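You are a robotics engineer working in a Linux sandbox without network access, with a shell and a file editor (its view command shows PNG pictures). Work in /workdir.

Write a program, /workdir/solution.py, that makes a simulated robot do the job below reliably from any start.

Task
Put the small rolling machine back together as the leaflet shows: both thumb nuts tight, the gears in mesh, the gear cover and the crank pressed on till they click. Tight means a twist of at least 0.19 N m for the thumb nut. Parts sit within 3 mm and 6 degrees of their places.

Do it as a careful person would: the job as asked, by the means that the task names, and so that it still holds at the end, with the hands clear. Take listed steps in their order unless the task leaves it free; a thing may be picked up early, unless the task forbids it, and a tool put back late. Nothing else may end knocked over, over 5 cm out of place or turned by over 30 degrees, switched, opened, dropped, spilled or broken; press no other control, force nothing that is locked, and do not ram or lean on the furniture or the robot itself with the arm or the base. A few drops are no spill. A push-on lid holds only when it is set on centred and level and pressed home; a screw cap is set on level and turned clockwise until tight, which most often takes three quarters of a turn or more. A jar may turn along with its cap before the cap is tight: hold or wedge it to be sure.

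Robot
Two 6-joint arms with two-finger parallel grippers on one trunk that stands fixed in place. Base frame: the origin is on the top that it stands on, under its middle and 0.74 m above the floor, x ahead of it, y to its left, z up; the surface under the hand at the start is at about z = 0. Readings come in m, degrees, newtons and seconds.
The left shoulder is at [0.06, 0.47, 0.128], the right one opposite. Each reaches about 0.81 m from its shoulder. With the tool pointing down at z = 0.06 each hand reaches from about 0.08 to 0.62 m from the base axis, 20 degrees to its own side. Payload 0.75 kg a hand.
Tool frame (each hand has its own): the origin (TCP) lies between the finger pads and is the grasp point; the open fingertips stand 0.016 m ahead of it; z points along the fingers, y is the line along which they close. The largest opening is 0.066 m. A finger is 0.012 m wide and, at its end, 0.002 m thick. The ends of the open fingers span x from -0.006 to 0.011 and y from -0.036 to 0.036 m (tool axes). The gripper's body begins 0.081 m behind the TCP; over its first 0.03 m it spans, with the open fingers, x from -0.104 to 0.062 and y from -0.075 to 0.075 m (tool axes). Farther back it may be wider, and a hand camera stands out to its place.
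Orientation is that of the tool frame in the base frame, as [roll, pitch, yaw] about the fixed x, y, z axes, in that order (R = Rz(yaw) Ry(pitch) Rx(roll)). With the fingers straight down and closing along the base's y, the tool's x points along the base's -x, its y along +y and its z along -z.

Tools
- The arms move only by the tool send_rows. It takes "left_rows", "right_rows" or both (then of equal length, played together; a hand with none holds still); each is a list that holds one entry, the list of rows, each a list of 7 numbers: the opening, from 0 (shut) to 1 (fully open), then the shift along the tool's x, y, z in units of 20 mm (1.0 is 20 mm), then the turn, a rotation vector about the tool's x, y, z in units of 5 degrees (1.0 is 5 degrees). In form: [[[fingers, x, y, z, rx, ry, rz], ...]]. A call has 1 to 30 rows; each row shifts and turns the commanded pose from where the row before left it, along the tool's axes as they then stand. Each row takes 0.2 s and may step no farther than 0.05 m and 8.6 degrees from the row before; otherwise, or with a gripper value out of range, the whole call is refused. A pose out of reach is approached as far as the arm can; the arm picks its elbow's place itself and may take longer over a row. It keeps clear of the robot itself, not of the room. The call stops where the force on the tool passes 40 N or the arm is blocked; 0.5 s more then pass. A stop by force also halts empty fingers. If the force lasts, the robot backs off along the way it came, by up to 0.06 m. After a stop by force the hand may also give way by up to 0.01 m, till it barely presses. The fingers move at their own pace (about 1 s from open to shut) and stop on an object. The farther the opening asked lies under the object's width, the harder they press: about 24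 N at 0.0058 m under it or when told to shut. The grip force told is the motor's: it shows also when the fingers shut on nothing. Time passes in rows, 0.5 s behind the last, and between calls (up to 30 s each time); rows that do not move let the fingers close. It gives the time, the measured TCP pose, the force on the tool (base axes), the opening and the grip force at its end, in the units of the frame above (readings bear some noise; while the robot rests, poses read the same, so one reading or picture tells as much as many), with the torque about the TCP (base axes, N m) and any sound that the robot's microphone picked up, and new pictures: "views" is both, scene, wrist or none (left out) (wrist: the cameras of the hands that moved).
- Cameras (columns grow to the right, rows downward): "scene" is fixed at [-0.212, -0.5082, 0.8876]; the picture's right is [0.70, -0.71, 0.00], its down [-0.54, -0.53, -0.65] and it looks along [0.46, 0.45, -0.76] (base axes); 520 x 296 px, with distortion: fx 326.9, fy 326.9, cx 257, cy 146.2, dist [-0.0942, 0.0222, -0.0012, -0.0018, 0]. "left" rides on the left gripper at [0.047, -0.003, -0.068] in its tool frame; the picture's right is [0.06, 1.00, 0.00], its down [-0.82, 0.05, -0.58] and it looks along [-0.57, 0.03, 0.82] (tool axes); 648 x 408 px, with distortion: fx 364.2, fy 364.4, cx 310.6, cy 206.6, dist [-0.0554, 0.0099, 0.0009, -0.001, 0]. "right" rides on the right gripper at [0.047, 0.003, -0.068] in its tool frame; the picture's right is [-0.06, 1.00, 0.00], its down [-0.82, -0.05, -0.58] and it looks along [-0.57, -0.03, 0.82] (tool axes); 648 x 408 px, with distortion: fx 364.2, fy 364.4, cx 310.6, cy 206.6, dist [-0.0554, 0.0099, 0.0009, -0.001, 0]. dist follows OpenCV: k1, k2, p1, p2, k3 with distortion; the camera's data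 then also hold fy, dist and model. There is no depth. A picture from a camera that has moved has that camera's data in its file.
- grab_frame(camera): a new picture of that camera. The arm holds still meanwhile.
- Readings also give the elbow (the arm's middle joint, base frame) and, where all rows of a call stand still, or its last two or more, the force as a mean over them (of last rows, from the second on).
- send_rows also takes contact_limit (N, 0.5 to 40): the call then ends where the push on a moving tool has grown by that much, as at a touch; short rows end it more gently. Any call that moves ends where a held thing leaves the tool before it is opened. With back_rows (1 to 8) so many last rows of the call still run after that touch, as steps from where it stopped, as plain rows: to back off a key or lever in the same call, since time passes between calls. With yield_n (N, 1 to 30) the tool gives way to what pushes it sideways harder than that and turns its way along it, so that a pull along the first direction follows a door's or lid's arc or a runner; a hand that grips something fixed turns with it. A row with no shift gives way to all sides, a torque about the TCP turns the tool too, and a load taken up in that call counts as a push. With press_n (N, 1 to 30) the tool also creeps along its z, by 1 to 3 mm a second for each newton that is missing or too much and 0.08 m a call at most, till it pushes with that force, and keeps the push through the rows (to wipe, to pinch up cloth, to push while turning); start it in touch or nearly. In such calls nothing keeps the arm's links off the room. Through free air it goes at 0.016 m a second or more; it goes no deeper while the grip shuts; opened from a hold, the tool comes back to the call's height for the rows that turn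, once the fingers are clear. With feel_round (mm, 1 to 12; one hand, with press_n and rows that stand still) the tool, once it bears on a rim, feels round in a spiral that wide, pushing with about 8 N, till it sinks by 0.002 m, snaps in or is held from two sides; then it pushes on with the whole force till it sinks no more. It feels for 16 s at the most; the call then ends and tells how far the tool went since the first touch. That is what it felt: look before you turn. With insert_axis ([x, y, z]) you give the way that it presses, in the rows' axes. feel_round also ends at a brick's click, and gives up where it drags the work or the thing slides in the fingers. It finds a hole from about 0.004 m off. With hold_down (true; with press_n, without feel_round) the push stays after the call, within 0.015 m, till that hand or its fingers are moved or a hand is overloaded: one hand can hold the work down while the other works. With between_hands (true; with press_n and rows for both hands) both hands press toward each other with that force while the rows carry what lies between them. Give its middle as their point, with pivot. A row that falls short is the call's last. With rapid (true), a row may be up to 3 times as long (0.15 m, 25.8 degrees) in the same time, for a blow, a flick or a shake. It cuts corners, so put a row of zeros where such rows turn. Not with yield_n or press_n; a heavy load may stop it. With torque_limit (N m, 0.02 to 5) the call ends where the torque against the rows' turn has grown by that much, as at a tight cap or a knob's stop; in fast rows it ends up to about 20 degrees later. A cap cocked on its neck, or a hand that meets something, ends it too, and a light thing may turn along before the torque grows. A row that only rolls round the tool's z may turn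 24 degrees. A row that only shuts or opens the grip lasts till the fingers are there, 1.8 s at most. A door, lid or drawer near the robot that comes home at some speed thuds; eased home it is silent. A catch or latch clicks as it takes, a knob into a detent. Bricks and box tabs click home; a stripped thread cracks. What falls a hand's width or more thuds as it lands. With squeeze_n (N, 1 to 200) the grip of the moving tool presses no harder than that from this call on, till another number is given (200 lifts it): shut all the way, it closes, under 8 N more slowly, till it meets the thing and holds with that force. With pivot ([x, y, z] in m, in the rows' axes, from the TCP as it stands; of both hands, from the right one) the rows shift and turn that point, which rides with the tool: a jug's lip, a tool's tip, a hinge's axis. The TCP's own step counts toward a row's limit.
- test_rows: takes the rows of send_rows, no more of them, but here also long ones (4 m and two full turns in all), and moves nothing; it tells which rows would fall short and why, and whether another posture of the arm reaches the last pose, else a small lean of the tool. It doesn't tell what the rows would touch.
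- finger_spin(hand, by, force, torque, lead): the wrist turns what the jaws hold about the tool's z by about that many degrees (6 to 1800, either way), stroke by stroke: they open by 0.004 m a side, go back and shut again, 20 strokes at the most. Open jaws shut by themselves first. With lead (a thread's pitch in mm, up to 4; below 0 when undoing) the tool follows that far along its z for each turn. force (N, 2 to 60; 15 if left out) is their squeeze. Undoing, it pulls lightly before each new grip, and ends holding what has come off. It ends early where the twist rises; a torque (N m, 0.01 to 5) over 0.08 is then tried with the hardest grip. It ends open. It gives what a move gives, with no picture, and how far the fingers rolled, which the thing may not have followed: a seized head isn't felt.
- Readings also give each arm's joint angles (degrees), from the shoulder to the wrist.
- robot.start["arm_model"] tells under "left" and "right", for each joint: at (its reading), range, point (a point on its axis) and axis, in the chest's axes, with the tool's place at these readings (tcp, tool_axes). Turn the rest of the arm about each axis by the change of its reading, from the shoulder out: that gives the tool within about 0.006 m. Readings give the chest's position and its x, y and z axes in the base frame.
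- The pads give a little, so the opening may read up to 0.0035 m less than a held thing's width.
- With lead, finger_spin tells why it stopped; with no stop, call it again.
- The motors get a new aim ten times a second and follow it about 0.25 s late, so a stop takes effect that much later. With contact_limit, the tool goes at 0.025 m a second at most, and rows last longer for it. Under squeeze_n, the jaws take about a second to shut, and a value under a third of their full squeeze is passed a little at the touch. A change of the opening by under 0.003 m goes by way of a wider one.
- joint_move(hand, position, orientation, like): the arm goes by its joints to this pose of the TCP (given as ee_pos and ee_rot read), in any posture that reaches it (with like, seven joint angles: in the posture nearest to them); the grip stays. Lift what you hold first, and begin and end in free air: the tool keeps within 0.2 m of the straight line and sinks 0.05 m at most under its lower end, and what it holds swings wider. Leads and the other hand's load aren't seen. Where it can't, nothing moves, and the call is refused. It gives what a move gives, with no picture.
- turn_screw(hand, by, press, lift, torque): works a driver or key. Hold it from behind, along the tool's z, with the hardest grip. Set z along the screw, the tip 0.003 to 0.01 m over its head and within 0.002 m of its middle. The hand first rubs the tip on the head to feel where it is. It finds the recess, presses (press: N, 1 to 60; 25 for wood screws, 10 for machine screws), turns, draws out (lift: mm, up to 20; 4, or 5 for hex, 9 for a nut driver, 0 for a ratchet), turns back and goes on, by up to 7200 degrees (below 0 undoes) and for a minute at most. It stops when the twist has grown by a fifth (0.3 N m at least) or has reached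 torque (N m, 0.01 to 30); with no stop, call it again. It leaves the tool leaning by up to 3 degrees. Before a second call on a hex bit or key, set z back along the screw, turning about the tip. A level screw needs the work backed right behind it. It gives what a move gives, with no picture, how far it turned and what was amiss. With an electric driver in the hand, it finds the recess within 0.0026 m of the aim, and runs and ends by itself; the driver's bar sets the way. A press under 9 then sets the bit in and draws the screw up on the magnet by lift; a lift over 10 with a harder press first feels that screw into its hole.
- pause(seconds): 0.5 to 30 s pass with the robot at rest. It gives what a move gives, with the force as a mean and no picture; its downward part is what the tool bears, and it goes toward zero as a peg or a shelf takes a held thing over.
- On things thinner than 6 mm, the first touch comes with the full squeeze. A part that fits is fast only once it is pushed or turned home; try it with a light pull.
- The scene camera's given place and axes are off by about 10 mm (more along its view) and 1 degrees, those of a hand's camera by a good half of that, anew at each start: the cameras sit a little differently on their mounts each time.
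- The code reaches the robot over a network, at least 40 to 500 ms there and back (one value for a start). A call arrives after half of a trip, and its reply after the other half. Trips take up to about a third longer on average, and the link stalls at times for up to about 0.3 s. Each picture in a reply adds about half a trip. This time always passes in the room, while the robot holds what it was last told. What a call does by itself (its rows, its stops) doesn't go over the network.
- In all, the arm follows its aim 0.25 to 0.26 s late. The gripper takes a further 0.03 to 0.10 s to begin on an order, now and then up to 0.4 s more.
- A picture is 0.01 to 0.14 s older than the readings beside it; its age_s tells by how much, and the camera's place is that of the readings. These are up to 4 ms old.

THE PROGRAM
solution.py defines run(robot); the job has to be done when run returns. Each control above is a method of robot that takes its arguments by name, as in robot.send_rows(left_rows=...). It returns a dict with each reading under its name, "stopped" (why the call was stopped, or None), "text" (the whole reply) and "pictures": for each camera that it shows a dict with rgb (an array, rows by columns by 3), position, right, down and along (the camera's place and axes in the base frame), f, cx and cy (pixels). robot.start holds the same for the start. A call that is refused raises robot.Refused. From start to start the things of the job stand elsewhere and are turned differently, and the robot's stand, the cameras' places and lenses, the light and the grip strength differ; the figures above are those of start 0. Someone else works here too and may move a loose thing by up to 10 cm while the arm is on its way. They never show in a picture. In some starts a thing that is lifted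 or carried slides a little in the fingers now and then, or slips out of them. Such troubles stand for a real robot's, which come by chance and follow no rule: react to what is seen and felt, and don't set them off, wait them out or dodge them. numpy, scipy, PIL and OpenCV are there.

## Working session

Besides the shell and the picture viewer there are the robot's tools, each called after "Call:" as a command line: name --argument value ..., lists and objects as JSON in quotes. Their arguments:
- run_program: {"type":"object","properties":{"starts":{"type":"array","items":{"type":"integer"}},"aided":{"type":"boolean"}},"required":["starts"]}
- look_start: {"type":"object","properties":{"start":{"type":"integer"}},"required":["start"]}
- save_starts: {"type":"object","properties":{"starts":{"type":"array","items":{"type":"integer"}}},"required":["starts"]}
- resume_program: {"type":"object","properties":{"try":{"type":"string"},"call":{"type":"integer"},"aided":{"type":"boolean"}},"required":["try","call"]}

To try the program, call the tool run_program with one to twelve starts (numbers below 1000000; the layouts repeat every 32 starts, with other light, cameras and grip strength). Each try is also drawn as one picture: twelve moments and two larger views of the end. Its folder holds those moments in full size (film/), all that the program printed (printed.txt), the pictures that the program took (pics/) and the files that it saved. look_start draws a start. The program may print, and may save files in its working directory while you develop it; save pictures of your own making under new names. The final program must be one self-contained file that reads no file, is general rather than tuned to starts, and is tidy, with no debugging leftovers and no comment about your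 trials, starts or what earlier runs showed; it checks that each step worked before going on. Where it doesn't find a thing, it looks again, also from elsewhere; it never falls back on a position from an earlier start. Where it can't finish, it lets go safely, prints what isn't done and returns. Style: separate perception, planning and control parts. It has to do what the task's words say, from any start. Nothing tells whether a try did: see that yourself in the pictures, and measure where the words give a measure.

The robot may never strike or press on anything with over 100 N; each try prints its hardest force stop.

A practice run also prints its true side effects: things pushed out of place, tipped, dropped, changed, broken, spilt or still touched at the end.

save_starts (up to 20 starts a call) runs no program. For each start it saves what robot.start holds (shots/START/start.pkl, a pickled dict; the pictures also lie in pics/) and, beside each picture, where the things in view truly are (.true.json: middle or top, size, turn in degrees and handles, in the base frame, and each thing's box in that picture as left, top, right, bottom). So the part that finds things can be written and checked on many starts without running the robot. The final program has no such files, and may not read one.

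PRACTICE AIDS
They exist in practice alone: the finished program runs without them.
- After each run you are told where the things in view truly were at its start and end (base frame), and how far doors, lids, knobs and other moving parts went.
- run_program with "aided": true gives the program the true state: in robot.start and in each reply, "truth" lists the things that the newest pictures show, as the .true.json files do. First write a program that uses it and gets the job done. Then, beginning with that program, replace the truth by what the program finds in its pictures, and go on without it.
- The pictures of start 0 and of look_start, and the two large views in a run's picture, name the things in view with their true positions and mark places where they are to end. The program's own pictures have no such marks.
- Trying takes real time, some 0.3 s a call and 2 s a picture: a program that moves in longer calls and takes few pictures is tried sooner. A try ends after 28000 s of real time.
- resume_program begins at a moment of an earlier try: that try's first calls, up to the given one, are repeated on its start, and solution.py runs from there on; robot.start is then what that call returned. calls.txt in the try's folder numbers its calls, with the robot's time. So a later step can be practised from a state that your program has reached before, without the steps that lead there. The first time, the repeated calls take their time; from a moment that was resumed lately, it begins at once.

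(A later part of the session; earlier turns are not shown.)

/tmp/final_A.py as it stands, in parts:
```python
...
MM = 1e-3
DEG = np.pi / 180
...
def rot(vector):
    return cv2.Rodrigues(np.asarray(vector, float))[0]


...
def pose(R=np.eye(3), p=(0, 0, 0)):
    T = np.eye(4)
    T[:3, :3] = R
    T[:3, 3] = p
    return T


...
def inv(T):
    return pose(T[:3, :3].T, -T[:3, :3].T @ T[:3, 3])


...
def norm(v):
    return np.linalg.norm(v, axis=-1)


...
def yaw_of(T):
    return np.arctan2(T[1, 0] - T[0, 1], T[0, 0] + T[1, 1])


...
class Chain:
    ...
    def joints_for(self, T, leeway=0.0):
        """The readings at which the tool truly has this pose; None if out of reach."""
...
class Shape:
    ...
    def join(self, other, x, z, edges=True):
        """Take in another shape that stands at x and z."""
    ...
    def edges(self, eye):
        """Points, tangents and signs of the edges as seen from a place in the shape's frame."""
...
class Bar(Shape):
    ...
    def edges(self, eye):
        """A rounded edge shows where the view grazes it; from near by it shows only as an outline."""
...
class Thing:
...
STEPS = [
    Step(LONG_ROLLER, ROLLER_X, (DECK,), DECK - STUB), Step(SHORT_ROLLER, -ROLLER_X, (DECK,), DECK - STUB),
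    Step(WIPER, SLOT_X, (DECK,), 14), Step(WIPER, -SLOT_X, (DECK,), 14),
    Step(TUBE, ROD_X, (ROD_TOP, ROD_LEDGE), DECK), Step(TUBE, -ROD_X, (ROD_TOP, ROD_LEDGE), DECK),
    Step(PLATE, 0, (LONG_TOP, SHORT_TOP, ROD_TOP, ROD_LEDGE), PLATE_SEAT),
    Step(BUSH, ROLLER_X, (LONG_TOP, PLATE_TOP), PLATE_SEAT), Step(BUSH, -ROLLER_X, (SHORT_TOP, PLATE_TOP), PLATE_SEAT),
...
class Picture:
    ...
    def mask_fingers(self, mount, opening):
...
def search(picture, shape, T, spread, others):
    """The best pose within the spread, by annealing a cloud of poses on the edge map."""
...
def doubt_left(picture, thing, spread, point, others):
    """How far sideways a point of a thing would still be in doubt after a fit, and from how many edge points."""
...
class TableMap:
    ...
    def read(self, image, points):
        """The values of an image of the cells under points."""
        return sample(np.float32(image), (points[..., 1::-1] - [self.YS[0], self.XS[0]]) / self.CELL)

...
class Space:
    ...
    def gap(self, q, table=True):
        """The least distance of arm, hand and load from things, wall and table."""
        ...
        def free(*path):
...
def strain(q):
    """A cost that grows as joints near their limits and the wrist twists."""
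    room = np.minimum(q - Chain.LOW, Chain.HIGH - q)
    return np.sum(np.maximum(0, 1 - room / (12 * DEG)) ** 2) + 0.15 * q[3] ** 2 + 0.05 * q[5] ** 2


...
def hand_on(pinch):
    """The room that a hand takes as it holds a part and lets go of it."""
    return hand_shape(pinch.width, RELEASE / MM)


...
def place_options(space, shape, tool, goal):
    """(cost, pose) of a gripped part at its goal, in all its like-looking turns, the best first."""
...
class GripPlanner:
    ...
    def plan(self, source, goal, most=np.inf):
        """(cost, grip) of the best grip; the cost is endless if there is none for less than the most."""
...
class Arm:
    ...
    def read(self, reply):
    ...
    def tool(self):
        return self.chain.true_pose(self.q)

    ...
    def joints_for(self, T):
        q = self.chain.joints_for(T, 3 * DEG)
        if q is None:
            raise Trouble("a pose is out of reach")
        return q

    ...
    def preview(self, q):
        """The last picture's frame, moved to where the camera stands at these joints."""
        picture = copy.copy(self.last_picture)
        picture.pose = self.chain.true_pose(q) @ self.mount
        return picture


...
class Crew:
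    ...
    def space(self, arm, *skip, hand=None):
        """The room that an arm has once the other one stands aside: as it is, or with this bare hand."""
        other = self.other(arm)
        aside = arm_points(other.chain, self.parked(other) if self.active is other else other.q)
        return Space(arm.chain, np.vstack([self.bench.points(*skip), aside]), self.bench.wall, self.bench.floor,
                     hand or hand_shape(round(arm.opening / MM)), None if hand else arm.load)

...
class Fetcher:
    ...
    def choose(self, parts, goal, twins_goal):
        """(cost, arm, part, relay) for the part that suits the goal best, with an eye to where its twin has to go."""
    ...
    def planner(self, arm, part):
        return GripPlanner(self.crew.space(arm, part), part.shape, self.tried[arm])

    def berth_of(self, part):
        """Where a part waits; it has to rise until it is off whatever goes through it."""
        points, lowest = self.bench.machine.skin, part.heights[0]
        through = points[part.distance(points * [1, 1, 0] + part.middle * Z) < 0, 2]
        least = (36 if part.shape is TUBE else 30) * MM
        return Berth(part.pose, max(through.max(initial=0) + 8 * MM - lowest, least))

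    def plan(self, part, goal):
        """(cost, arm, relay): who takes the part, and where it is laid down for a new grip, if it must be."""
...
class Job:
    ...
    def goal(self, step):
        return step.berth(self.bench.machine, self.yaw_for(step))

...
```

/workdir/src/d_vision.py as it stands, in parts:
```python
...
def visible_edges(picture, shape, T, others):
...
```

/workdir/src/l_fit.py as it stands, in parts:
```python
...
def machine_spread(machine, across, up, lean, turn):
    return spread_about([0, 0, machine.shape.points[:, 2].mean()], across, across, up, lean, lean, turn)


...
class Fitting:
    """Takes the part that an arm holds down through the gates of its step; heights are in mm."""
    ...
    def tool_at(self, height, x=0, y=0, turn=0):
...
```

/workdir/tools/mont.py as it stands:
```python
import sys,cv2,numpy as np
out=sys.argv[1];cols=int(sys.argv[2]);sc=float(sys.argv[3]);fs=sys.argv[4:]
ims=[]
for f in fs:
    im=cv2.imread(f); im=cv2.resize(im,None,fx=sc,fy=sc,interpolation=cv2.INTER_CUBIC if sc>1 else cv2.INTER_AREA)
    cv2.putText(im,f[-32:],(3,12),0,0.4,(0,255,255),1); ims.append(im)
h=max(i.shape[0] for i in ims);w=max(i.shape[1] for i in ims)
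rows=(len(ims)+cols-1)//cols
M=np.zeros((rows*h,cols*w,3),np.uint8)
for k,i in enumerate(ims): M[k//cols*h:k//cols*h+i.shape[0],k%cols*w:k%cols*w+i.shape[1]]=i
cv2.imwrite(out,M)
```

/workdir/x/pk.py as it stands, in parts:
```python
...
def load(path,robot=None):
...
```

```bash
cd /workdir; cat tools/ld.py; cat tools/t_insp.py; cat tools/feas.py; ls runs | awk -F_start '{print $2%32, $0}' | sort -n | awk '$1==0'; ls runs/057_start96/pics | sed -n 1,400p | tr '\n' ' ' | cut -c1-3000
```

```text
import glob,pickle,sys,time,json
exec(''.join(open(f).read() for f in sorted(glob.glob('/workdir/src/*.py'))))
exec(open('/workdir/x/pk.py').read())
def say(*a): pass
def true_pose(t): return upright([*t['centre'][:2],t['foot_top_z'][0]],t['yaw']*DEG)@shift(-.0327*(t['name']=='crank'))
np.set_printoptions(precision=2,suppress=True,linewidth=200)
def six(D): return np.r_[D[:3,3]/MM,rotvec(D[:3,:3])/DEG]
def pic(s):
    p=Picture(s['data']|(dict(rgb=cv2.imdecode(s['jpg'],1)) if 'jpg' in s else {}));p.pose=s['pose'];p.joints=s['q'];p.mask_fingers(inv(s['tool'])@s['pose'],s['opening']);return p
def draw(p,items,sc=3,half=None,centre=None,others=(),gain=1):
    im=cv2.resize(np.clip(p.rgb[:,:,::-1].astype(float)*gain,0,255).astype(np.uint8),None,fx=sc,fy=sc,interpolation=cv2.INTER_CUBIC);allp=[]
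    for k,(sh,T,*o) in enumerate(items):
        pts=visible_edges(p,sh,T,o[0] if o else others)[0]
        if not len(pts): continue
        u=p.pixels(apply(T,pts));ok=p.shows(apply(T,pts));allp.append(u[ok])
        for a in u[ok]: cv2.circle(im,tuple(((a+.5)*sc*8-4).astype(int)),8,[(0,0,255),(0,255,0),(255,0,255),(0,255,255)][k%4],-1,cv2.LINE_AA,3)
    if half:
        c=np.array(centre) if centre is not None else (np.vstack(allp).mean(0) if sum(map(len,allp)) else p.centre);c=(c*sc).astype(int);h=int(half*sc)
        im=np.pad(im,((h,h),(h,h),(0,0)))[c[1]:c[1]+2*h,c[0]:c[0]+2*h]
    return im
def sheet(ims,cols,out):
    h=max(i.shape[0] for i in ims);w=max(i.shape[1] for i in ims);ims=[np.pad(i,((0,h-i.shape[0]),(0,w-i.shape[1]),(0,0))) for i in ims]
    while len(ims)%cols: ims.append(ims[0]*0)
    cv2.imwrite(out,np.vstack([np.hstack(ims[i:i+cols]) for i in range(0,len(ims),cols)]))
def label(im,t): im=np.ascontiguousarray(im);cv2.putText(im,t,(3,13),0,.45,(0,255,255),1);return im
def dims(build,x0,pics,T0,sig=(2,2,.2,.1,.1,.01),psig=.7,cam=(.4,.4,.4,.1,.1,.1)):
    x=np.array(x0,float);n=len(x);m=len(pics);g=np.zeros(6);c=np.zeros((m,6))
    P=np.r_[np.broadcast_to(psig,n),sigmas(*sig),np.tile(sigmas(*cam),m)]
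    f=[locate(p,build(*x),T0,np.diag(sigmas(*sig))) for p in pics];T0=max(f,key=lambda a:a.support*min(a.count,60)).pose
    for it,reach in enumerate((5,4,3,3,2,2,2,1.5,1.5)):
        H=np.diag(P**-2.);b=-np.r_[x-x0,g,c.ravel()]/P**2;sh=build(*x);res=[]
        for i,p in enumerate(pics):
            T=T0@twist(g+c[i]);eye=apply(inv(T),p.pose[:3,3]);pts,tan,sg=sh.edges(eye);ok=~sh.hides(pts,eye,-.35*MM)&p.shows(apply(T,pts))
            if ok.sum()<5: continue
            u,nr,J=linearise(p,T,pts[ok],tan[ok]);off,st=p.find_edges(u,nr,sg[ok],np.full(len(u),float(reach)));A=np.zeros((len(u),len(P)))
            for k in range(n):
                for e in(1e-3,-1e-3):
                    p2=build(*(x+np.eye(n)[k]*e)).edges(eye)[0]
                    if len(p2)==len(pts): A[:,k]=(J[:,:3]*(p2-pts)[ok]).sum(1)/e;break
            A[:,n:n+6]=J;A[:,n+6+6*i:n+12+6*i]=J;w=st**2/(st**2+14**2)/.3**2/(1+(off/(.5*reach))**2)**2
            H+=A.T@(A*w[:,None]);b+=A.T@(w*off);res.append(np.mean((abs(off)<.9)*np.minimum(st/16,1)))
        d=np.linalg.solve(H,b);x=x+d[:n];g=g+d[n:n+6];c=c+d[n+6:].reshape(m,6)
    print('x',x,'sd',np.sqrt(np.diag(np.linalg.inv(H)))[:n],'sup',np.array(res),'pose',six(T0@twist(g)))
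    return build(*x),[T0@twist(g+c[i]) for i in range(m)]

def truths(S):
    T=[]
    for s in S:
        for t in s['truth']:
            if 'centre' in t and not any(u['name']==t['name'] and norm(np.subtract(u['centre'],t['centre']))<.005 for u in T): T.append(t)
    tr={}
    for t in T: tr.setdefault(t['name'],[]).append(upright([*t['centre'][:2],t['foot_top_z'][0]],t['yaw']*DEG)@shift(-.0327*(t['name']=='crank')))
    return tr
exec(open('/workdir/tools/ld.py').read())
def say(*a): print(*a)
job,n,truth=load(sys.argv[1]);crew=job.crew;step=STEPS[job.done];b=job.bench
goal=Berth(b.machine.pose@upright((step.x*MM,0,step.rest*MM),0),step.rise)
f=job.fetcher;t=time.time()
_,arm,part,relay=min((f.plan(p,goal) for p in b.parts if p.shape is step.shape),key=lambda p:p[0])
c,grip=plan_grip(f.space(arm,part),step.shape,f.berth_of(part),relay or goal);print(arm.side,c,np.arcsin(grip[2,0])/DEG,relay and six(relay.pose),time.time()-t)
if not relay:
    arm.load=Thing(step.shape,inv(grip));arm.opening=HANDLING[step.shape].width*MM;b.parts.remove(part)
    p=arm.last_picture;p.free=np.zeros(p.free.shape,np.float32);p.free[3:-3,3:-3]=1;p.mask_fingers(arm.mount,arm.opening)
    F=Fitting(crew,arm,step,0);list(itertools.islice(plan_inspection(crew.space(arm),arm.preview,b.machine,machine_spread(b.machine,4,1,.3,1.5),np.array([step.x,0,step.gates[-1]])*MM,F.lookout),4));print(time.time()-t)
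# offline: plan every step of the job from surveyed states: feas.py 037 [more prefixes]
exec(open('/workdir/tools/ld.py').read())
def first(d):
    f=sorted(glob.glob(d+'/state_*.gz'),key=lambda s:int(s.split('_')[-1][:-3]));return f[0] if f else None
def feas(path):
    job,n,tr=load(path);crew=job.crew;b=job.bench;f=job.fetcher;o=[];t0=time.time()
    if job.done or b.machine is None or b.rack is None: return 'no survey'
    for a in crew.arms: a.q=crew.parked(a)
    crew.active=None
    for step in STEPS:
        parts=[p for p in b.parts if p.shape is step.shape];goal=job.goal(step);tw=[job.goal(l) for l in STEPS[job.done+1:] if l.shape is step.shape]
        if not parts: o.append('?')
        else:
            try:
                c,arm,part,relay=f.choose(parts,goal,tw[0] if tw else None)
                if c==np.inf: raise Trouble
                c,g=f.planner(arm,part).plan(f.berth_of(part),relay or goal);t=arm.side[0].upper()+'%d'%round(np.arcsin(g.tool[2,0])/DEG)
                if relay:
                    c2,g,arm=min(((*f.planner(a,part).plan(relay,goal),a) for a in crew.arms),key=lambda o:o[0]);t+='>%s%d'%(arm.side[0].upper(),round(np.arcsin(g.tool[2,0])/DEG));c=max(c,c2)
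                fall=(place_options(crew.space(arm,part,hand=hand_on(g.pinch)),step.shape,g.tool,goal)[0][1]-goal.pose)[2,3]
                if fall>.001: t+='f%.0f'%(fall/MM)
                o.append(t+('(%.0f)'%c if c>3 else ''))
            except Trouble: o.append('XXX');part=parts[0]
            b.parts.remove(part)
        if step.shape is NUT:
            nut=Thing(NUT,goal.pose);pl=[(*plan_stroke(crew.space(a,hand=hand_shape(24,7)),nut.pose),a) for a in crew.arms];c,g,a=min(pl,key=lambda p:p[0])
            o.append('[XXX]' if g is None else '[%s%d/%d]'%(a.side[0],len(g),round(180-lean_of(g[0])/DEG)))
        job.done+=1;b.machine.shape=machine_shape(job.done)
    for side in (1,-1):
        c=[plan_nudge(crew.space(a,hand=hand_shape(0)),b.machine.pose,side)[0] for a in crew.arms];o.append('n%.1f'%min(c))
    return 'w%.0f '%(b.wall/MM)+' '.join(o)+' %.0fs'%(time.time()-t0)
if __name__=='__main__':
    for d in sorted(sum((glob.glob('/workdir/runs/%s*'%a) for a in sys.argv[1:]),[])):
        if first(d): print(d[14:],feas(first(d)),flush=True)
0 004_start0
0 006_start0
0 007_start0
0 008_start0
0 009_start0
0 010_start0
0 011_start0
0 012_start0
0 013_start0
0 014_start0
0 031_start0
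0 037_start0
0 040_start32
0 057_start96
000_left.json 000_left.png 000_right.json 000_right.png 000_scene.json 000_scene.png 006_left.json 006_left.png 008_left.json 008_left.png 011_left.json 011_left.png 013_right.json 013_right.png 016_right.json 016_right.png 018_right.json 018_right.png 021_left.json 021_left.png 024_left.json 024_left.png 027_left.json 027_left.png 030_left.json 030_left.png 033_left.json 033_left.png 036_left.json 036_left.png 038_left.json 038_left.png 041_left.json 041_left.png 043_left.json 043_left.png 046_left.json 046_left.png 050_right.json 050_right.png 053_right.json 053_right.png 055_right.json 055_right.png 058_right.json 058_right.png 060_right.json 060_right.png 063_right.json 063_right.png 065_right.json 065_right.png 070_left.json 070_left.png 072_left.json 072_left.png 075_left.json 075_left.png 077_left.json 077_left.png 081_right.json 081_right.png 084_right.json 084_right.png 086_right.json 086_right.png 090_left.json 090_left.png 092_left.json 092_left.png 096_left.json 096_left.png 099_left.json 099_left.png 1005_left.json 1005_left.png 1010_left.json 1010_left.png 1015_left.json 1015_left.png 1020_left.json 1020_left.png 1026_left.json 1026_left.png 1032_left.json 1032_left.png 1038_left.json 1038_left.png 1044_left.json 1044_left.png 1049_left.json 1049_left.png 1055_left.json 1055_left.png 1061_left.json 1061_left.png 1069_left.json 1069_left.png 106_left.json 106_left.png 1078_left.json 1078_left.png 1081_left.json 1081_left.png 1089_left.json 1089_left.png 1091_left.json 1091_left.png 109_left.json 109_left.png 1119_left.json 1119_left.png 1122_left.json 1122_left.png 1125_left.json 1125_left.png 1133_left.json 1133_left.png 1135_left.json 1135_left.png 1158_left.json 1158_left.png 1163_right.json 1163_right.png 1166_right.json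 1166_right.png 1172_right.json 1172_right.png 1174_right.json 1174_right.png 1188_left.json 1188_left.png 1191_left.json 1191_left.png 1196_left.json 1196_left.png 1198_left.json 1198_left.png 1216_left.json 1216_left.png 1220_left.json 1220_left.png 1223_left.json 1223_left.png 1230_left.json 1230_left.png 1232_left.json 1232_left.png 1247_left.json 1247_left.png 1250_left.json 1250_left.png 1253_left.json 1253_left.png 1256_left.json 1256_left.png 1264_left.json 1264_left.png 1273_left.json 1273_left.png 1283_left.json 1283_left.png 1291_left.json 1291_left.png 1300_left.json 1300_left.png 130_left.json 130_left.png 1310_left.json 1310_left.png 1319_left.json 1319_left.png 1326_left.json 1326_left.png 1332_left.json 1332_left.png 1341_left.json 1341_left.png 1346_left.json 1346_left.png 134_left.json 134_left.png 1355_left.json 1355_left.png 1364_left.json 1364_left.png 1369_left.json 1369_left.png 1372_left.json 1372_left.png 1379_left.json 1379_left.png 137_left.json 137_left.png 1381_left.json 1381_left.png 1393_left.json 1393_left.png 1396_left.json 1396_left.png 1399_left.json 1399_left.png 1402_left.json 1402_left.png 1407_left.json 1407_left.png 1414_left.json 1414_left.png 1420_left.json 1420_left.png 1
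```

```bash
cd /workdir; grep -n "STATE\|RESULT" runs/040_start32/log.txt | cut -c1-120; grep -n "inspection" runs/040_start32/log.txt | cut -c1-120; ls runs/057_start96/pics/*.png | xargs -n1 basename | sort -n | awk -F_ '$1>380 && $1<700' | tr '\n' ' '; sed -n 1,5p runs/057_start96/calls.txt | cut -c1-200
```

```text
27:65 STATE step 0 long roller clock 127 wall 102 cpu 15
42:95 STATE step 1 short roller clock 176 wall 133 cpu 16
57:122 STATE step 2 blue wiper clock 222 wall 166 cpu 18
76:153 STATE step 3 blue wiper clock 284 wall 204 cpu 22
96:189 STATE step 4 spacer tube clock 348 wall 243 cpu 23
117:225 STATE step 5 spacer tube clock 408 wall 287 cpu 27
135:263 STATE step 6 side plate clock 472 wall 354 cpu 28
163:308 STATE step 7 nylon bush clock 547 wall 408 cpu 30
235:410 STATE step 8 nylon bush clock 690 wall 590 cpu 40
259:463 STATE step 9 thumb nut clock 780 wall 658 cpu 45
334:605 STATE step 10 thumb nut clock 1094 wall 954 cpu 50
379:710 STATE step 11 brass gear clock 1348 wall 1202 cpu 52
396:739 STATE step 12 brass gear clock 1395 wall 1240 cpu 55
414:768 STATE step 13 gear cover clock 1442 wall 1282 cpu 56
440:822 STATE step 14 crank clock 1535 wall 1345 cpu 59
460:856 STATE step 15 wipers clock 1592 wall 1395 cpu 61
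465:862 RESULT done
33:76 inspection [ 21.21 -21.21   0.  ] cost 1.31
48:107 inspection [ 0.09 79.93 25.  ] cost 3.05
82:165 inspection [-35.24 -35.46  25.  ] cost 2.56
105:200 inspection [-21.21 -21.21  -0.  ] cost 1.32
123:236 inspection [ -0. -30.   0.] cost 1.78
141:280 inspection [-84.85 -84.85  -0.  ] cost 7.41
170:319 inspection [0. 0. 0.] cost 0.69
247:443 inspection [0. 0. 0.] cost 0.38
266:474 inspection [0. 0. 0.] cost 0.72
341:617 inspection [-0. 30.  0.] cost 1.19
387:722 inspection [0. 0. 0.] cost 0.79
402:750 inspection [0. 0. 0.] cost 0.67
430:804 inspection [ 56.57 -56.57  -0.  ] cost 1.91
446:834 inspection [0. 0. 0.] cost 0.77
382_left.png 384_left.png 386_left.png 388_left.png 390_left.png 391_left.png 393_right.png 395_left.png 398_left.png 401_right.png 403_right.png 405_right.png 407_right.png 409_right.png 411_right.png 414_right.png 416_right.png 418_right.png 420_right.png 424_left.png 426_right.png 430_left.png 432_left.png 434_left.png 436_left.png 439_left.png 442_left.png 452_left.png 455_left.png 457_right.png 460_left.png 462_left.png 464_left.png 466_left.png 468_left.png 470_left.png 474_left.png 477_left.png 480_left.png 483_left.png 488_left.png 490_left.png 499_left.png 502_left.png 509_left.png 511_left.png 520_left.png 524_left.png 528_left.png 537_left.png 541_left.png 545_left.png 555_left.png 562_left.png 574_left.png 580_left.png 586_left.png 591_left.png 597_left.png 603_left.png 610_left.png 616_left.png 622_left.png 628_left.png 634_left.png 640_left.png 646_left.png 653_left.png 659_left.png 665_left.png 671_left.png 677_left.png 683_left.png 689_left.png 695_left.png 1 1.0 s joint_move
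2 2.1 s joint_move
3 3.8 s send_rows
4 5.6 s send_rows
5 6.7 s send_rows
```

```bash
cd /workdir; sed -n 135,163p runs/040_start32/log.txt | cut -c1-200; cd runs/057_start96/pics; ls *.png | sort -n | awk -F_ '$1>340 && $1<400' | tr '\n' ' '; python /workdir/tools/mont.py /tmp/m.png 4 0.6 $(ls *.png | sort -n | awk -F_ '$1>=355 && $1<=391' | tail -12)
```

```text
263 STATE step 6 side plate clock 472 wall 354 cpu 28
263 plans side plate ['2.8', '8.4']
266    loc 61 sees side plate 1.0 188 [-1.2 -1.5  0.1  0.   0.2  0. ]
269    loc 62 sees side plate 0.97 149 [ 0.1 -0.  -0.2 -0.1 -0.2  0. ]
278 pick left side plate tilt 18 [ 0.71  0.14 -1.63 -0.05  0.09 -0.04] open 0.0532 30.2 [-0.5  0.7  1.1]
280    trk 63 see_load side plate 0.87 120 [-0.7  0.  -0.1 -0.2  0.2  0. ]
280 inspection [-84.85 -84.85  -0.  ] cost 7.41
282    trk 64 see_load side plate 0.71 136 [-1.3 -0.  -3.4 -0.1  0.4 -0.1]
282    trk 64 see_machine machine6 0.77 43 [-2.1  0.2 -0.   0.   0.   0.1]
285    hover [ -0.29   0.26 187.28   0.2   -0.19  -0.14] [ 0.2 -0.4  0.4]
286    PECK 183 0 [  0.6   -0.33 179.18  -0.08   0.13   0.06] [-0.4 -0.6  0.1]
287    on [  0.55   0.   176.67   0.01  -0.08  -0.07] [ 1.1 -3.4 -1. ]
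288    hover [ -0.24  -0.37 169.86   0.1   -0.18   0.11] [ 0.3 -0.5  0. ]
289    PECK 167 0 [  0.26   0.33 164.46   0.2    0.02   0.08] [ 0.3 -1.1  1.2]
290    on [  0.63   0.38 163.15   0.2   -0.18  -0.02] [-0.5 -0.9  0. ]
292    hover [ -0.23  -0.18 158.36  -0.08   0.23  -0.03] [ 0.  -1.4 -0.5]
293    PECK 156 0 [ -0.2   -0.13 152.03   0.01  -0.08  -0.15] [ 0.2 -0.2 -0.3]
294    on [  0.3    0.02 149.13   0.01  -0.08  -0.15] [ 1.  -0.8  0.7]
295    hover [  0.2    0.1  142.12   0.01   0.02   0.16] [-0.4 -0.6 -0.6]
296    PECK 140 0 [  0.36  -0.09 140.41   0.01  -0.08   0.16] [ 0.4  0.2 12.1]
298    trk 65 see_load side plate 0.93 91 [ 0.2  0.   0.1 -0.   0.1  0.1]
298    trk 65 see_machine machine6 0.52 22 [ 0.4 -0.  -0.1 -0.   0.   0. ]
299    hover [  0.5    0.04 142.78  -0.02   0.14  -0.09] [-0.3 -1.9 -0.2]
300    PECK 140 1 [  0.28   0.15 138.36   0.07  -0.07  -0.22] [0.1 0.3 5.6]
301    on [  0.13   0.15 136.15   0.16  -0.17  -0.04] [-0.6 -0.6  8.7]
302    seat 3 [  0.12   0.25 136.05   0.16  -0.17  -0.04] [-0.9 -1.   8.6]
308    trk 66 see_machine machine6 0.67 103 [ 1.3  0.1 -0.7 -0.1 -0.  -0.1]
308 CHECK side plate 0.94 [ 0.41 -0.28  0.25  0.02  0.28  0.2 ] 133
308 STATE step 7 nylon bush clock 547 wall 408 cpu 30
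341_left.png 343_left.png 370_left.png 373_left.png 377_left.png 382_left.png 384_left.png 386_left.png 388_left.png 390_left.png 391_left.png 393_right.png 395_left.png 398_left.png 
```

View /tmp/m.png

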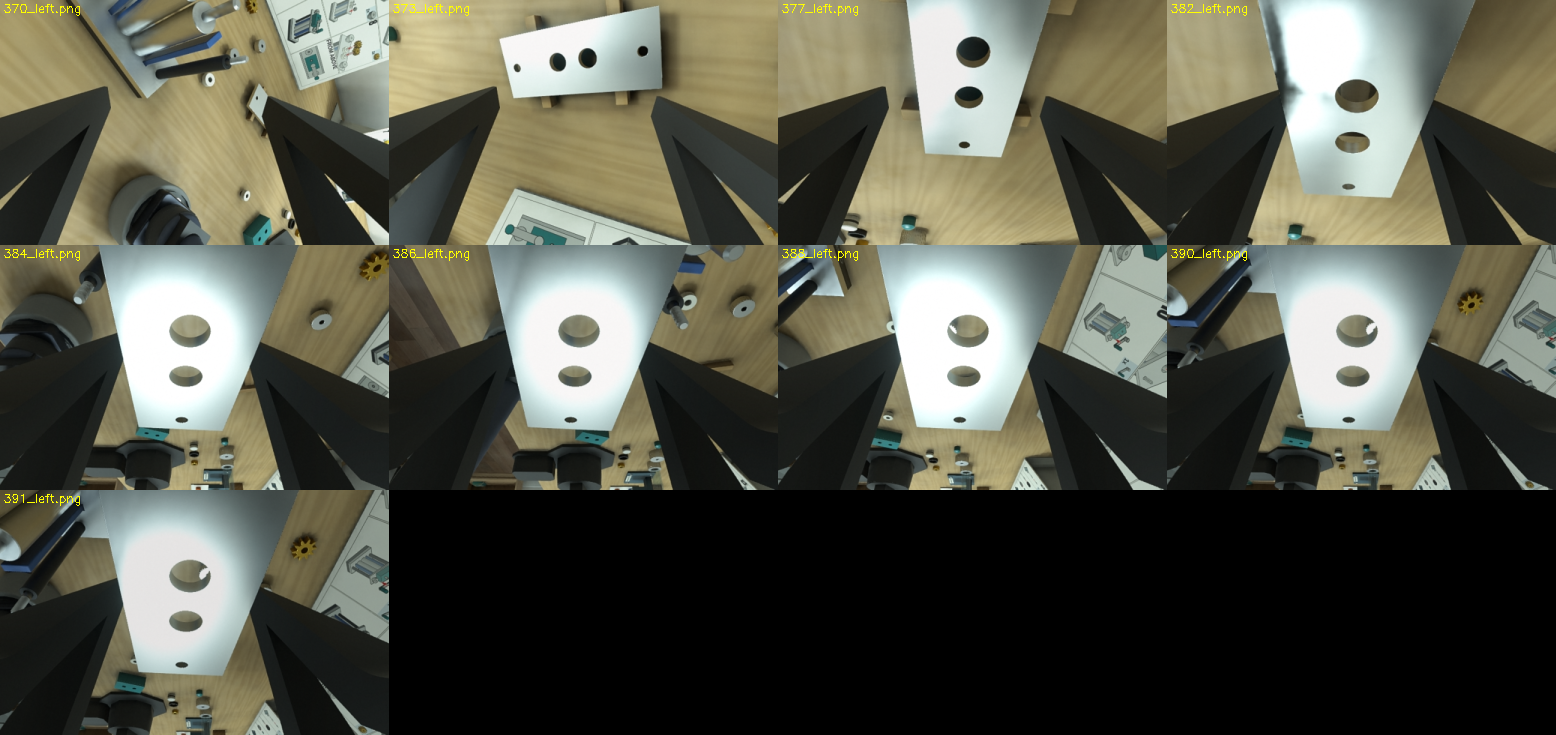

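```bash
cd /workdir; cat > /tmp/insp.py <<'E'
import glob,re
rows=[]
for d in sorted(glob.glob('/workdir/runs/0[45]*/log.txt')):
    step=None;L=open(d).read().split('\n')
    for i,l in enumerate(L):
        m=re.search(r'STATE step (\d+)',l)
        if m: step=int(m.group(1))
        if 'inspection' in l:
            c=float(l.split('cost')[1]);t=[x for x in L[i+1:i+8] if 'see_machine' in x]
            s=t[0].split()[5:7] if t else None
            rows.append((step,c,d.split('/')[3],s))
import collections
for st in range(15):
    r=[x for x in rows if x[0]==st]
    bad=[x for x in r if x[3] and (float(x[3][0])<=.55 or int(x[3][1])<=30)]
    print(st,len(r),'cost med %.1f max %.1f'%(sorted(x[1] for x in r)[len(r)//2],max(x[1] for x in r)),'bad',len(bad),[(x[2],x[1],x[3]) for x in bad][:6])
print(sorted([(x[1],x[2],x[3]) for x in rows if x[0]==6])[-16:])
E
python /tmp/insp.py
```

```text
Traceback (most recent call last):
  File "/tmp/insp.py", line 9, in <module>
    c=float(l.split('cost')[1]);t=[x for x in L[i+1:i+8] if 'see_machine' in x]
            ~~~~~~~~~~~~~~~^^^
IndexError: list index out of range
```

```bash
cd /workdir; sed -i "s/if 'inspection' in l:/if 'inspection' in l and 'cost' in l:/" /tmp/insp.py; python /tmp/insp.py
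```

```text
Traceback (most recent call last):
  File "/tmp/insp.py", line 15, in <module>
    bad=[x for x in r if x[3] and (float(x[3][0])<=.55 or int(x[3][1])<=30)]
                                   ~~~~~^^^^^^^^^
ValueError: could not convert string to float: 'housing'
```

```bash
cd /workdir; sed -i "s/s=t\[0\].split()\[5:7\] if t else None/s=re.search(r'see_machine \\\\S+ ([\\\\d.]+) (\\\\d+)',t[0]).groups() if t and 'trk' in t[0] else None/" /tmp/insp.py; python /tmp/insp.py
```

```text
Traceback (most recent call last):
  File "/tmp/insp.py", line 10, in <module>
    s=re.search(r'see_machine \S+ ([\d.]+) (\d+)',t[0]).groups() if t and 'trk' in t[0] else None
      ^^^^^^^^^^^^^^^^^^^^^^^^^^^^^^^^^^^^^^^^^^^^^^^^^^^^^^^^
AttributeError: 'NoneType' object has no attribute 'groups'
```

```bash
cd /workdir; cat > /tmp/insp.py <<'E'
import glob,re
rows=[]
for d in sorted(glob.glob('/workdir/runs/0[45]*/log.txt')):
    step=None;L=open(d).read().split('\n')
    for i,l in enumerate(L):
        m=re.search(r'STATE step (\d+)',l)
        if m: step=int(m.group(1))
        if 'inspection' in l and 'cost' in l:
            c=float(l.split('cost')[1]);t=[re.search(r'see_machine \S+ (-?[\d.]+) (\d+)',x) for x in L[i+1:i+8]];t=[x for x in t if x]
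            rows.append((step,c,d.split('/')[3],t[0].groups() if t else None))
for st in range(15):
    r=[x for x in rows if x[0]==st]
    bad=[x for x in r if x[3] and (float(x[3][0])<=.55 or int(x[3][1])<=30)]
    print(st,len(r),'cost med %.1f max %.1f'%(sorted(x[1] for x in r)[len(r)//2],max(x[1] for x in r)),'bad',len(bad),[(x[2],x[1],x[3]) for x in bad][:6])
print(sorted([(x[1],x[2],x[3]) for x in rows if x[0]==6],key=lambda x:x[0])[-16:])
E
python /tmp/insp.py
```

```text
0 68 cost med 1.1 max 2.0 bad 0 []
1 74 cost med 1.7 max 3.1 bad 0 []
2 253 cost med 3.1 max 4.7 bad 1 [('046_start21', 4.59, ('1.0', '23'))]
3 137 cost med 2.1 max 11.0 bad 1 [('052_start10', 10.96, ('0.6', '28'))]
4 66 cost med 1.7 max 2.0 bad 0 []
5 66 cost med 1.6 max 2.5 bad 0 []
6 67 cost med 3.9 max 8.4 bad 4 [('040_start46', 7.55, ('0.69', '30')), ('046_start20', 5.56, ('0.73', '22')), ('050_start15', 4.97, ('0.71', '21')), ('055_start86', 4.65, ('0.55', '56'))]
7 57 cost med 0.5 max 1.2 bad 0 []
8 53 cost med 0.5 max 1.8 bad 0 []
9 58 cost med 0.9 max 1.3 bad 1 [('046_start21', 0.86, ('0.55', '300'))]
10 65 cost med 0.8 max 2.9 bad 8 [('053_start50', 0.67, ('0.17', '210')), ('053_start50', 1.56, ('0.41', '166')), ('053_start50', 1.97, ('0.19', '67')), ('053_start50', 2.86, ('0.27', '161')), ('053_start54', 0.68, ('0.33', '300')), ('053_start54', 1.15, ('0.4', '281'))]
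11 59 cost med 0.8 max 1.0 bad 0 []
12 51 cost med 0.5 max 1.1 bad 0 []
13 54 cost med 1.8 max 3.4 bad 0 []
14 65 cost med 0.8 max 1.1 bad 2 [('042_start36', 0.98, ('0.5', '120')), ('042_start36', 0.99, ('0.53', '124'))]
[(4.47, '054_start65', ('0.72', '56')), (4.5, '053_start33', ('0.6', '59')), (4.6, '052_start1', ('0.69', '52')), (4.62, '054_start33', ('0.65', '46')), (4.65, '055_start86', ('0.55', '56')), (4.97, '050_start15', ('0.71', '21')), (5.03, '054_start68', ('0.6', '56')), (5.14, '040_start45', None), (5.17, '046_start23', ('0.76', '39')), (5.56, '046_start20', ('0.73', '22')), (6.24, '046_start20', ('0.7', '35')), (7.4, '050_start15', ('0.66', '35')), (7.41, '040_start32', ('0.77', '43')), (7.55, '040_start46', ('0.69', '30')), (7.58, '053_start14', ('0.6', '35')), (8.45, '040_start46', ('0.62', '36'))]
```

```bash
cd /workdir; cat > tools/t_insp2.py <<'E'
exec(open('/workdir/tools/ld.py').read())
import re
def state_of(d,k):
    for l in open(d+'/log.txt'):
        m=re.match(r'(\d+) STATE step %d '%k,l)
        if m: return '%s/state_%s.gz'%(d,m.group(1))
def setup(path):
    job,n,truth=load(path);crew=job.crew;step=STEPS[job.done];b=job.bench;f=job.fetcher;goal=job.goal(step)
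    parts=[p for p in b.parts if p.shape is step.shape];c,arm,part,relay=f.choose(parts,goal,None)
    if relay: c2,g,arm=min(((*f.planner(a,part).plan(relay,goal),a) for a in crew.arms),key=lambda o:o[0])
    else: c,g=f.planner(arm,part).plan(f.berth_of(part),goal)
    arm.load,arm.pinch=Thing(step.shape,inv(g.tool)),g.pinch;arm.opening=g.pinch.width*MM;b.parts.remove(part)
    p=arm.last_picture;p.free=np.zeros(p.free.shape,np.float32);p.free[3:-3,3:-3]=1;p.mask_fingers(arm.mount,arm.opening)
    F=Fitting(crew,arm,step,0,1)
    o=place_options(crew.space(arm,hand=hand_on(arm.pinch)),step.shape,inv(arm.load.pose),goal);F.yaw=yaw_of(inv(b.machine.pose)@o[0][1])
    return job,arm,step,F,g
if __name__=='__main__':
  for d in sys.argv[1:]:
    try: job,arm,step,F,g=setup(state_of('/workdir/runs/'+d,6))
    except Exception as e: print(d,'ERR',repr(e)[:80]);continue
    machine=job.bench.machine;space=job.crew.space(arm);hover=F.tool_at(F.top);home=space.chain.joints_for(hover);spread=machine_spread(machine,4,1,.3,1.5);point=np.array([0,0,140])*MM
    offsets=[np.zeros(3)]+[r*np.array([np.cos(a),np.sin(a),0]) for r in (0.05,0.08,0.12) for a in (np.arange(8)*np.pi/4)]
    out=[]
    for yaw,pitch in ((0,0),(45,0),(-45,0),(90,0),(-90,0),(0,20),(0,-20),(0,35),(0,-35)):
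        best=(99,)
        for rise,offset in itertools.product((0.025,0.055),offsets):
            T=pose(p=machine.pose[:3,:3]@offset+rise*Z)@hover;T=pose(rot(yaw*DEG*Z)@T[:3,:3]@rot(pitch*DEG*Y),T[:3,3])
            q=space.chain.joints_for(T)
            if q is None or np.abs(q-home).max()>(50+abs(yaw))*DEG: continue
            doubt,count=doubt_left(arm.preview(q),machine,spread,point,[Thing(space.load.shape,T@space.load.pose)])
            cost=doubt/(0.25*MM)+3*max(0,1-count/90)+(norm(offset)+rise)/0.08+strain(q)
            if cost<best[0] and space.gap(q)>6*MM: best=(cost,count)
        out.append('%4.1f/%-3d'%best if len(best)>1 else '   -    ')
    print('%-12s %s%4.0f'%(d,arm.side[0],np.arcsin(g.tool[2,0])/DEG),' '.join(out),flush=True)
E
echo "                   0,0     45,0    -45,0    90,0    -90,0    0,20    0,-20    0,35    0,-35"; python tools/t_insp2.py 040_start32 050_start15 053_start14 054_start68 054_start33 055_start86 055_start66 055_start34 055_start37 055_start69 055_start82 2>&1 | tail -20
```

```text
                   0,0     45,0    -45,0    90,0    -90,0    0,20    0,-20    0,35    0,-35
040_start32  l -12  6.5/56     -      9.2/28     -      9.6/28   7.4/31  11.8/28   7.9/29  28.9/0  
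050_start15  l  -9  6.1/56   9.1/28   9.2/28   9.4/28   9.5/8    8.2/35  11.0/28   6.2/41   9.4/31 
053_start14  r  12  7.7/36     -      9.1/28     -      6.0/44   3.6/46   9.8/25   3.7/45     -    
054_start68  l  -9  6.1/31   9.0/36   4.7/64   7.7/30   7.3/31   4.5/52   7.9/42   6.9/37   9.1/50 
054_start33  r -12  5.1/44  10.0/27   8.9/39  10.5/18   8.5/33  10.8/28  10.6/28     -     11.8/26 
055_start86  r  -9  5.0/47   9.9/28   8.5/37  10.3/22   8.0/37  11.8/28   8.1/32     -     12.0/28 
055_start66  l   0  4.1/63   7.1/45   4.7/67   3.2/37   3.8/33   4.8/32   9.4/28   6.4/43  10.8/8  
055_start34  l   0  4.0/63   7.2/49   4.6/60   6.0/49   7.0/35   5.4/26   9.5/25   7.4/24  10.8/28 
055_start37  l   0  4.2/56   7.5/43   7.4/44   6.5/43   4.7/28   8.7/33   6.5/56   6.5/45  10.7/28 
055_start69  l   0  4.3/55   8.1/44   7.6/42   3.3/34   3.8/31   8.7/33   7.3/39   6.4/46  10.8/28 
055_start82  l   0  3.7/65   7.3/50   4.2/75   7.2/33   5.9/47   6.7/53   7.0/46     -     10.8/25 
```

```bash
cd /workdir; cat > tools/t_insp3.py <<'E'
src=open('/workdir/tools/t_insp2.py').read().split("if __name__")[0];exec(src)
for d in sys.argv[1:]:
    try: job,arm,step,F,g=setup(state_of('/workdir/runs/'+d,6))
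    except Exception as e: print(d,'ERR',repr(e)[:80]);continue
    machine=job.bench.machine;space=job.crew.space(arm);hover=F.tool_at(F.top);home=space.chain.joints_for(hover);spread=machine_spread(machine,4,1,.3,1.5);point=np.array([0,0,140])*MM
    offsets=[np.zeros(3)]+[r*np.array([np.cos(a),np.sin(a),0]) for r in (0.08,0.12,0.17) for a in (np.arange(12)*np.pi/6)]
    out=[]
    for yaw,pitch in ((0,0),(45,0),(-45,0),(90,0),(-90,0),(0,20),(0,-20)):
        best=(99,)
        for rise,offset in itertools.product((-0.04,0,0.055,0.1),offsets):
            T=pose(p=machine.pose[:3,:3]@offset+rise*Z)@hover;T=pose(rot(yaw*DEG*Z)@T[:3,:3]@rot(pitch*DEG*Y),T[:3,3])
            q=space.chain.joints_for(T)
            if q is None or np.abs(q-home).max()>(70+abs(yaw))*DEG: continue
            doubt,count=doubt_left(arm.preview(q),machine,spread,point,[Thing(space.load.shape,T@space.load.pose)])
            cost=doubt/(0.25*MM)+3*max(0,1-count/90)+strain(q)
            if cost<best[0] and space.gap(q)>6*MM: best=(cost,count,rise/MM,norm(offset)/MM)
        out.append('%4.1f/%-3d^%-3d>%-3d'%best if len(best)>1 else '   -            ')
    print('%-12s %s%4.0f'%(d,arm.side[0],np.arcsin(g.tool[2,0])/DEG),' '.join(out),flush=True)
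    if d==sys.argv[1]: print(len(machine.shape.edges(np.array([0,.2,.3]))[0]),len(visible_edges(arm.preview(home),machine.shape,machine.pose,[])[0]))
E
python tools/t_insp3.py 040_start32 050_start15 053_start14 054_start68 054_start33 055_start86 055_start66 055_start82 2>&1 | tail -20; sed -n 1,60p src/d_vision.py
```

```text
040_start32  l -12  4.0/42 ^0  >80     -              3.4/83 ^55 >170    -              2.1/50 ^0  >0    2.8/56 ^0  >80   9.6/28 ^0  >80 
290 129
050_start15  l  -9  3.5/46 ^0  >79   4.4/36 ^55 >120  4.1/63 ^-40>120  1.9/55 ^0  >0    2.4/55 ^0  >0    2.3/59 ^0  >79   4.8/48 ^-40>170
053_start14  r  12  2.4/62 ^0  >80     -              3.9/62 ^55 >170    -              2.7/56 ^0  >120  2.8/50 ^55 >80   6.9/32 ^-40>120
054_start68  l  -9  4.1/67 ^0  >170  3.0/76 ^55 >120  2.9/81 ^0  >170  5.5/43 ^-40>120  2.0/54 ^0  >0    2.3/65 ^100>120  4.7/54 ^55 >120
054_start33  r -12  3.3/56 ^0  >80   3.6/69 ^100>170  3.5/66 ^0  >120  5.0/56 ^-40>120  3.1/73 ^100>170  3.9/36 ^-40>80   5.2/37 ^-40>170
055_start86  r  -9  3.8/44 ^0  >79   3.3/79 ^100>170  2.4/79 ^55 >120  5.1/51 ^-40>120  2.8/87 ^100>170  5.7/37 ^0  >169  4.2/51 ^-40>170
055_start66  l   0  2.7/49 ^-40>80   1.9/96 ^100>120  2.3/90 ^100>170  2.0/56 ^0  >0    2.0/56 ^0  >0    2.1/59 ^0  >80   3.7/64 ^100>169
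055_start82  l   0  2.0/65 ^-40>80   1.9/91 ^55 >120  2.1/98 ^100>170  2.1/56 ^0  >0    1.9/55 ^0  >0    2.8/67 ^0  >119  3.8/56 ^-40>170


# ---------------------------------------------------------------------------
# Perception: fitting a shape to a picture
# ---------------------------------------------------------------------------

LINEAR = ((np.arange(256) / 255) ** 2.2).astype(np.float32)


def sample(image, pixels):
    pixels = np.ascontiguousarray(pixels, np.float32)
    return cv2.remap(image, pixels, None, cv2.INTER_LINEAR, borderMode=cv2.BORDER_REPLICATE)


def edge_channels(gx, gy, weight):
    """Edge directions from colour gradients: two channels regardless of sign, two with it."""
    def total(image):
        return image[..., 0] + image[..., 1] + image[..., 2]
    xx, yy = total(gx * gx), total(gy * gy)
    plain, signed = weight / (xx + yy + 20.0 ** 2), weight / np.sqrt(3 * (xx + yy + 40.0 ** 2))
    return np.dstack([(xx - yy) * plain, 2 * total(gx * gy) * plain, total(gx) * signed, total(gy) * signed])


def balanced(light):
    """A picture with the exposure and the colour cast taken out, by the table that fills much of it."""
    colours = light[::4, ::4].reshape(-1, 3) + 1e-3
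    level = max(np.percentile(colours[:, 1], 65), 0.01)
    casts, cast = np.log(colours[:, ::2] / colours[:, 1:2]) - TABLE_TINT, np.zeros(2)
    for _ in range(2):
        table = np.all(np.abs(casts - cast) < 0.35, 1) & (colours[:, 1] > 0.3 * level)
        cast = np.median(casts[table], 0) if table.mean() > 0.15 else cast
    return light * np.float32(0.25 / level * np.exp([-cast[0], 0, -cast[1]]))


class Picture:
    """A picture in linear light with its lens, and where the camera stood."""

    def __init__(self, data):
        self.rgb = np.asarray(data["rgb"], np.uint8)
        self.light = balanced(cv2.GaussianBlur(LINEAR[self.rgb], (0, 0), 0.6))
        self.size = np.array(self.rgb.shape[1::-1])
        self.focal = np.array([data["f"], data.get("fy", data["f"])])
        self.centre = np.array([data["cx"], data["cy"]])
        self.lens = np.array(data.get("dist", np.zeros(5)), float)
        u, _, v = np.linalg.svd(np.c_[data["right"], data["down"], data["along"]])
        self.pose = pose(u @ v, data["position"])
        self.free = np.zeros(self.rgb.shape[:2], np.float32)
        self.free[3:-3, 3:-3] = 1
        self.joints = None

    def project(self, points):
        """Pixels of points in the camera's frame."""
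        depth = np.maximum(points[..., 2], 0.004)
        x, y = points[..., 0] / depth, points[..., 1] / depth
        r = np.minimum(x * x + y * y, 2)
        k1, k2, p1, p2, k3 = self.lens
        bent = np.stack([x * k + 2 * p1 * x * y + p2 * (r + 2 * x * x),
                         y * k + 2 * p2 * x * y + p1 * (r + 2 * y * y)], -1)
        return bent * self.focal + self.centre
```

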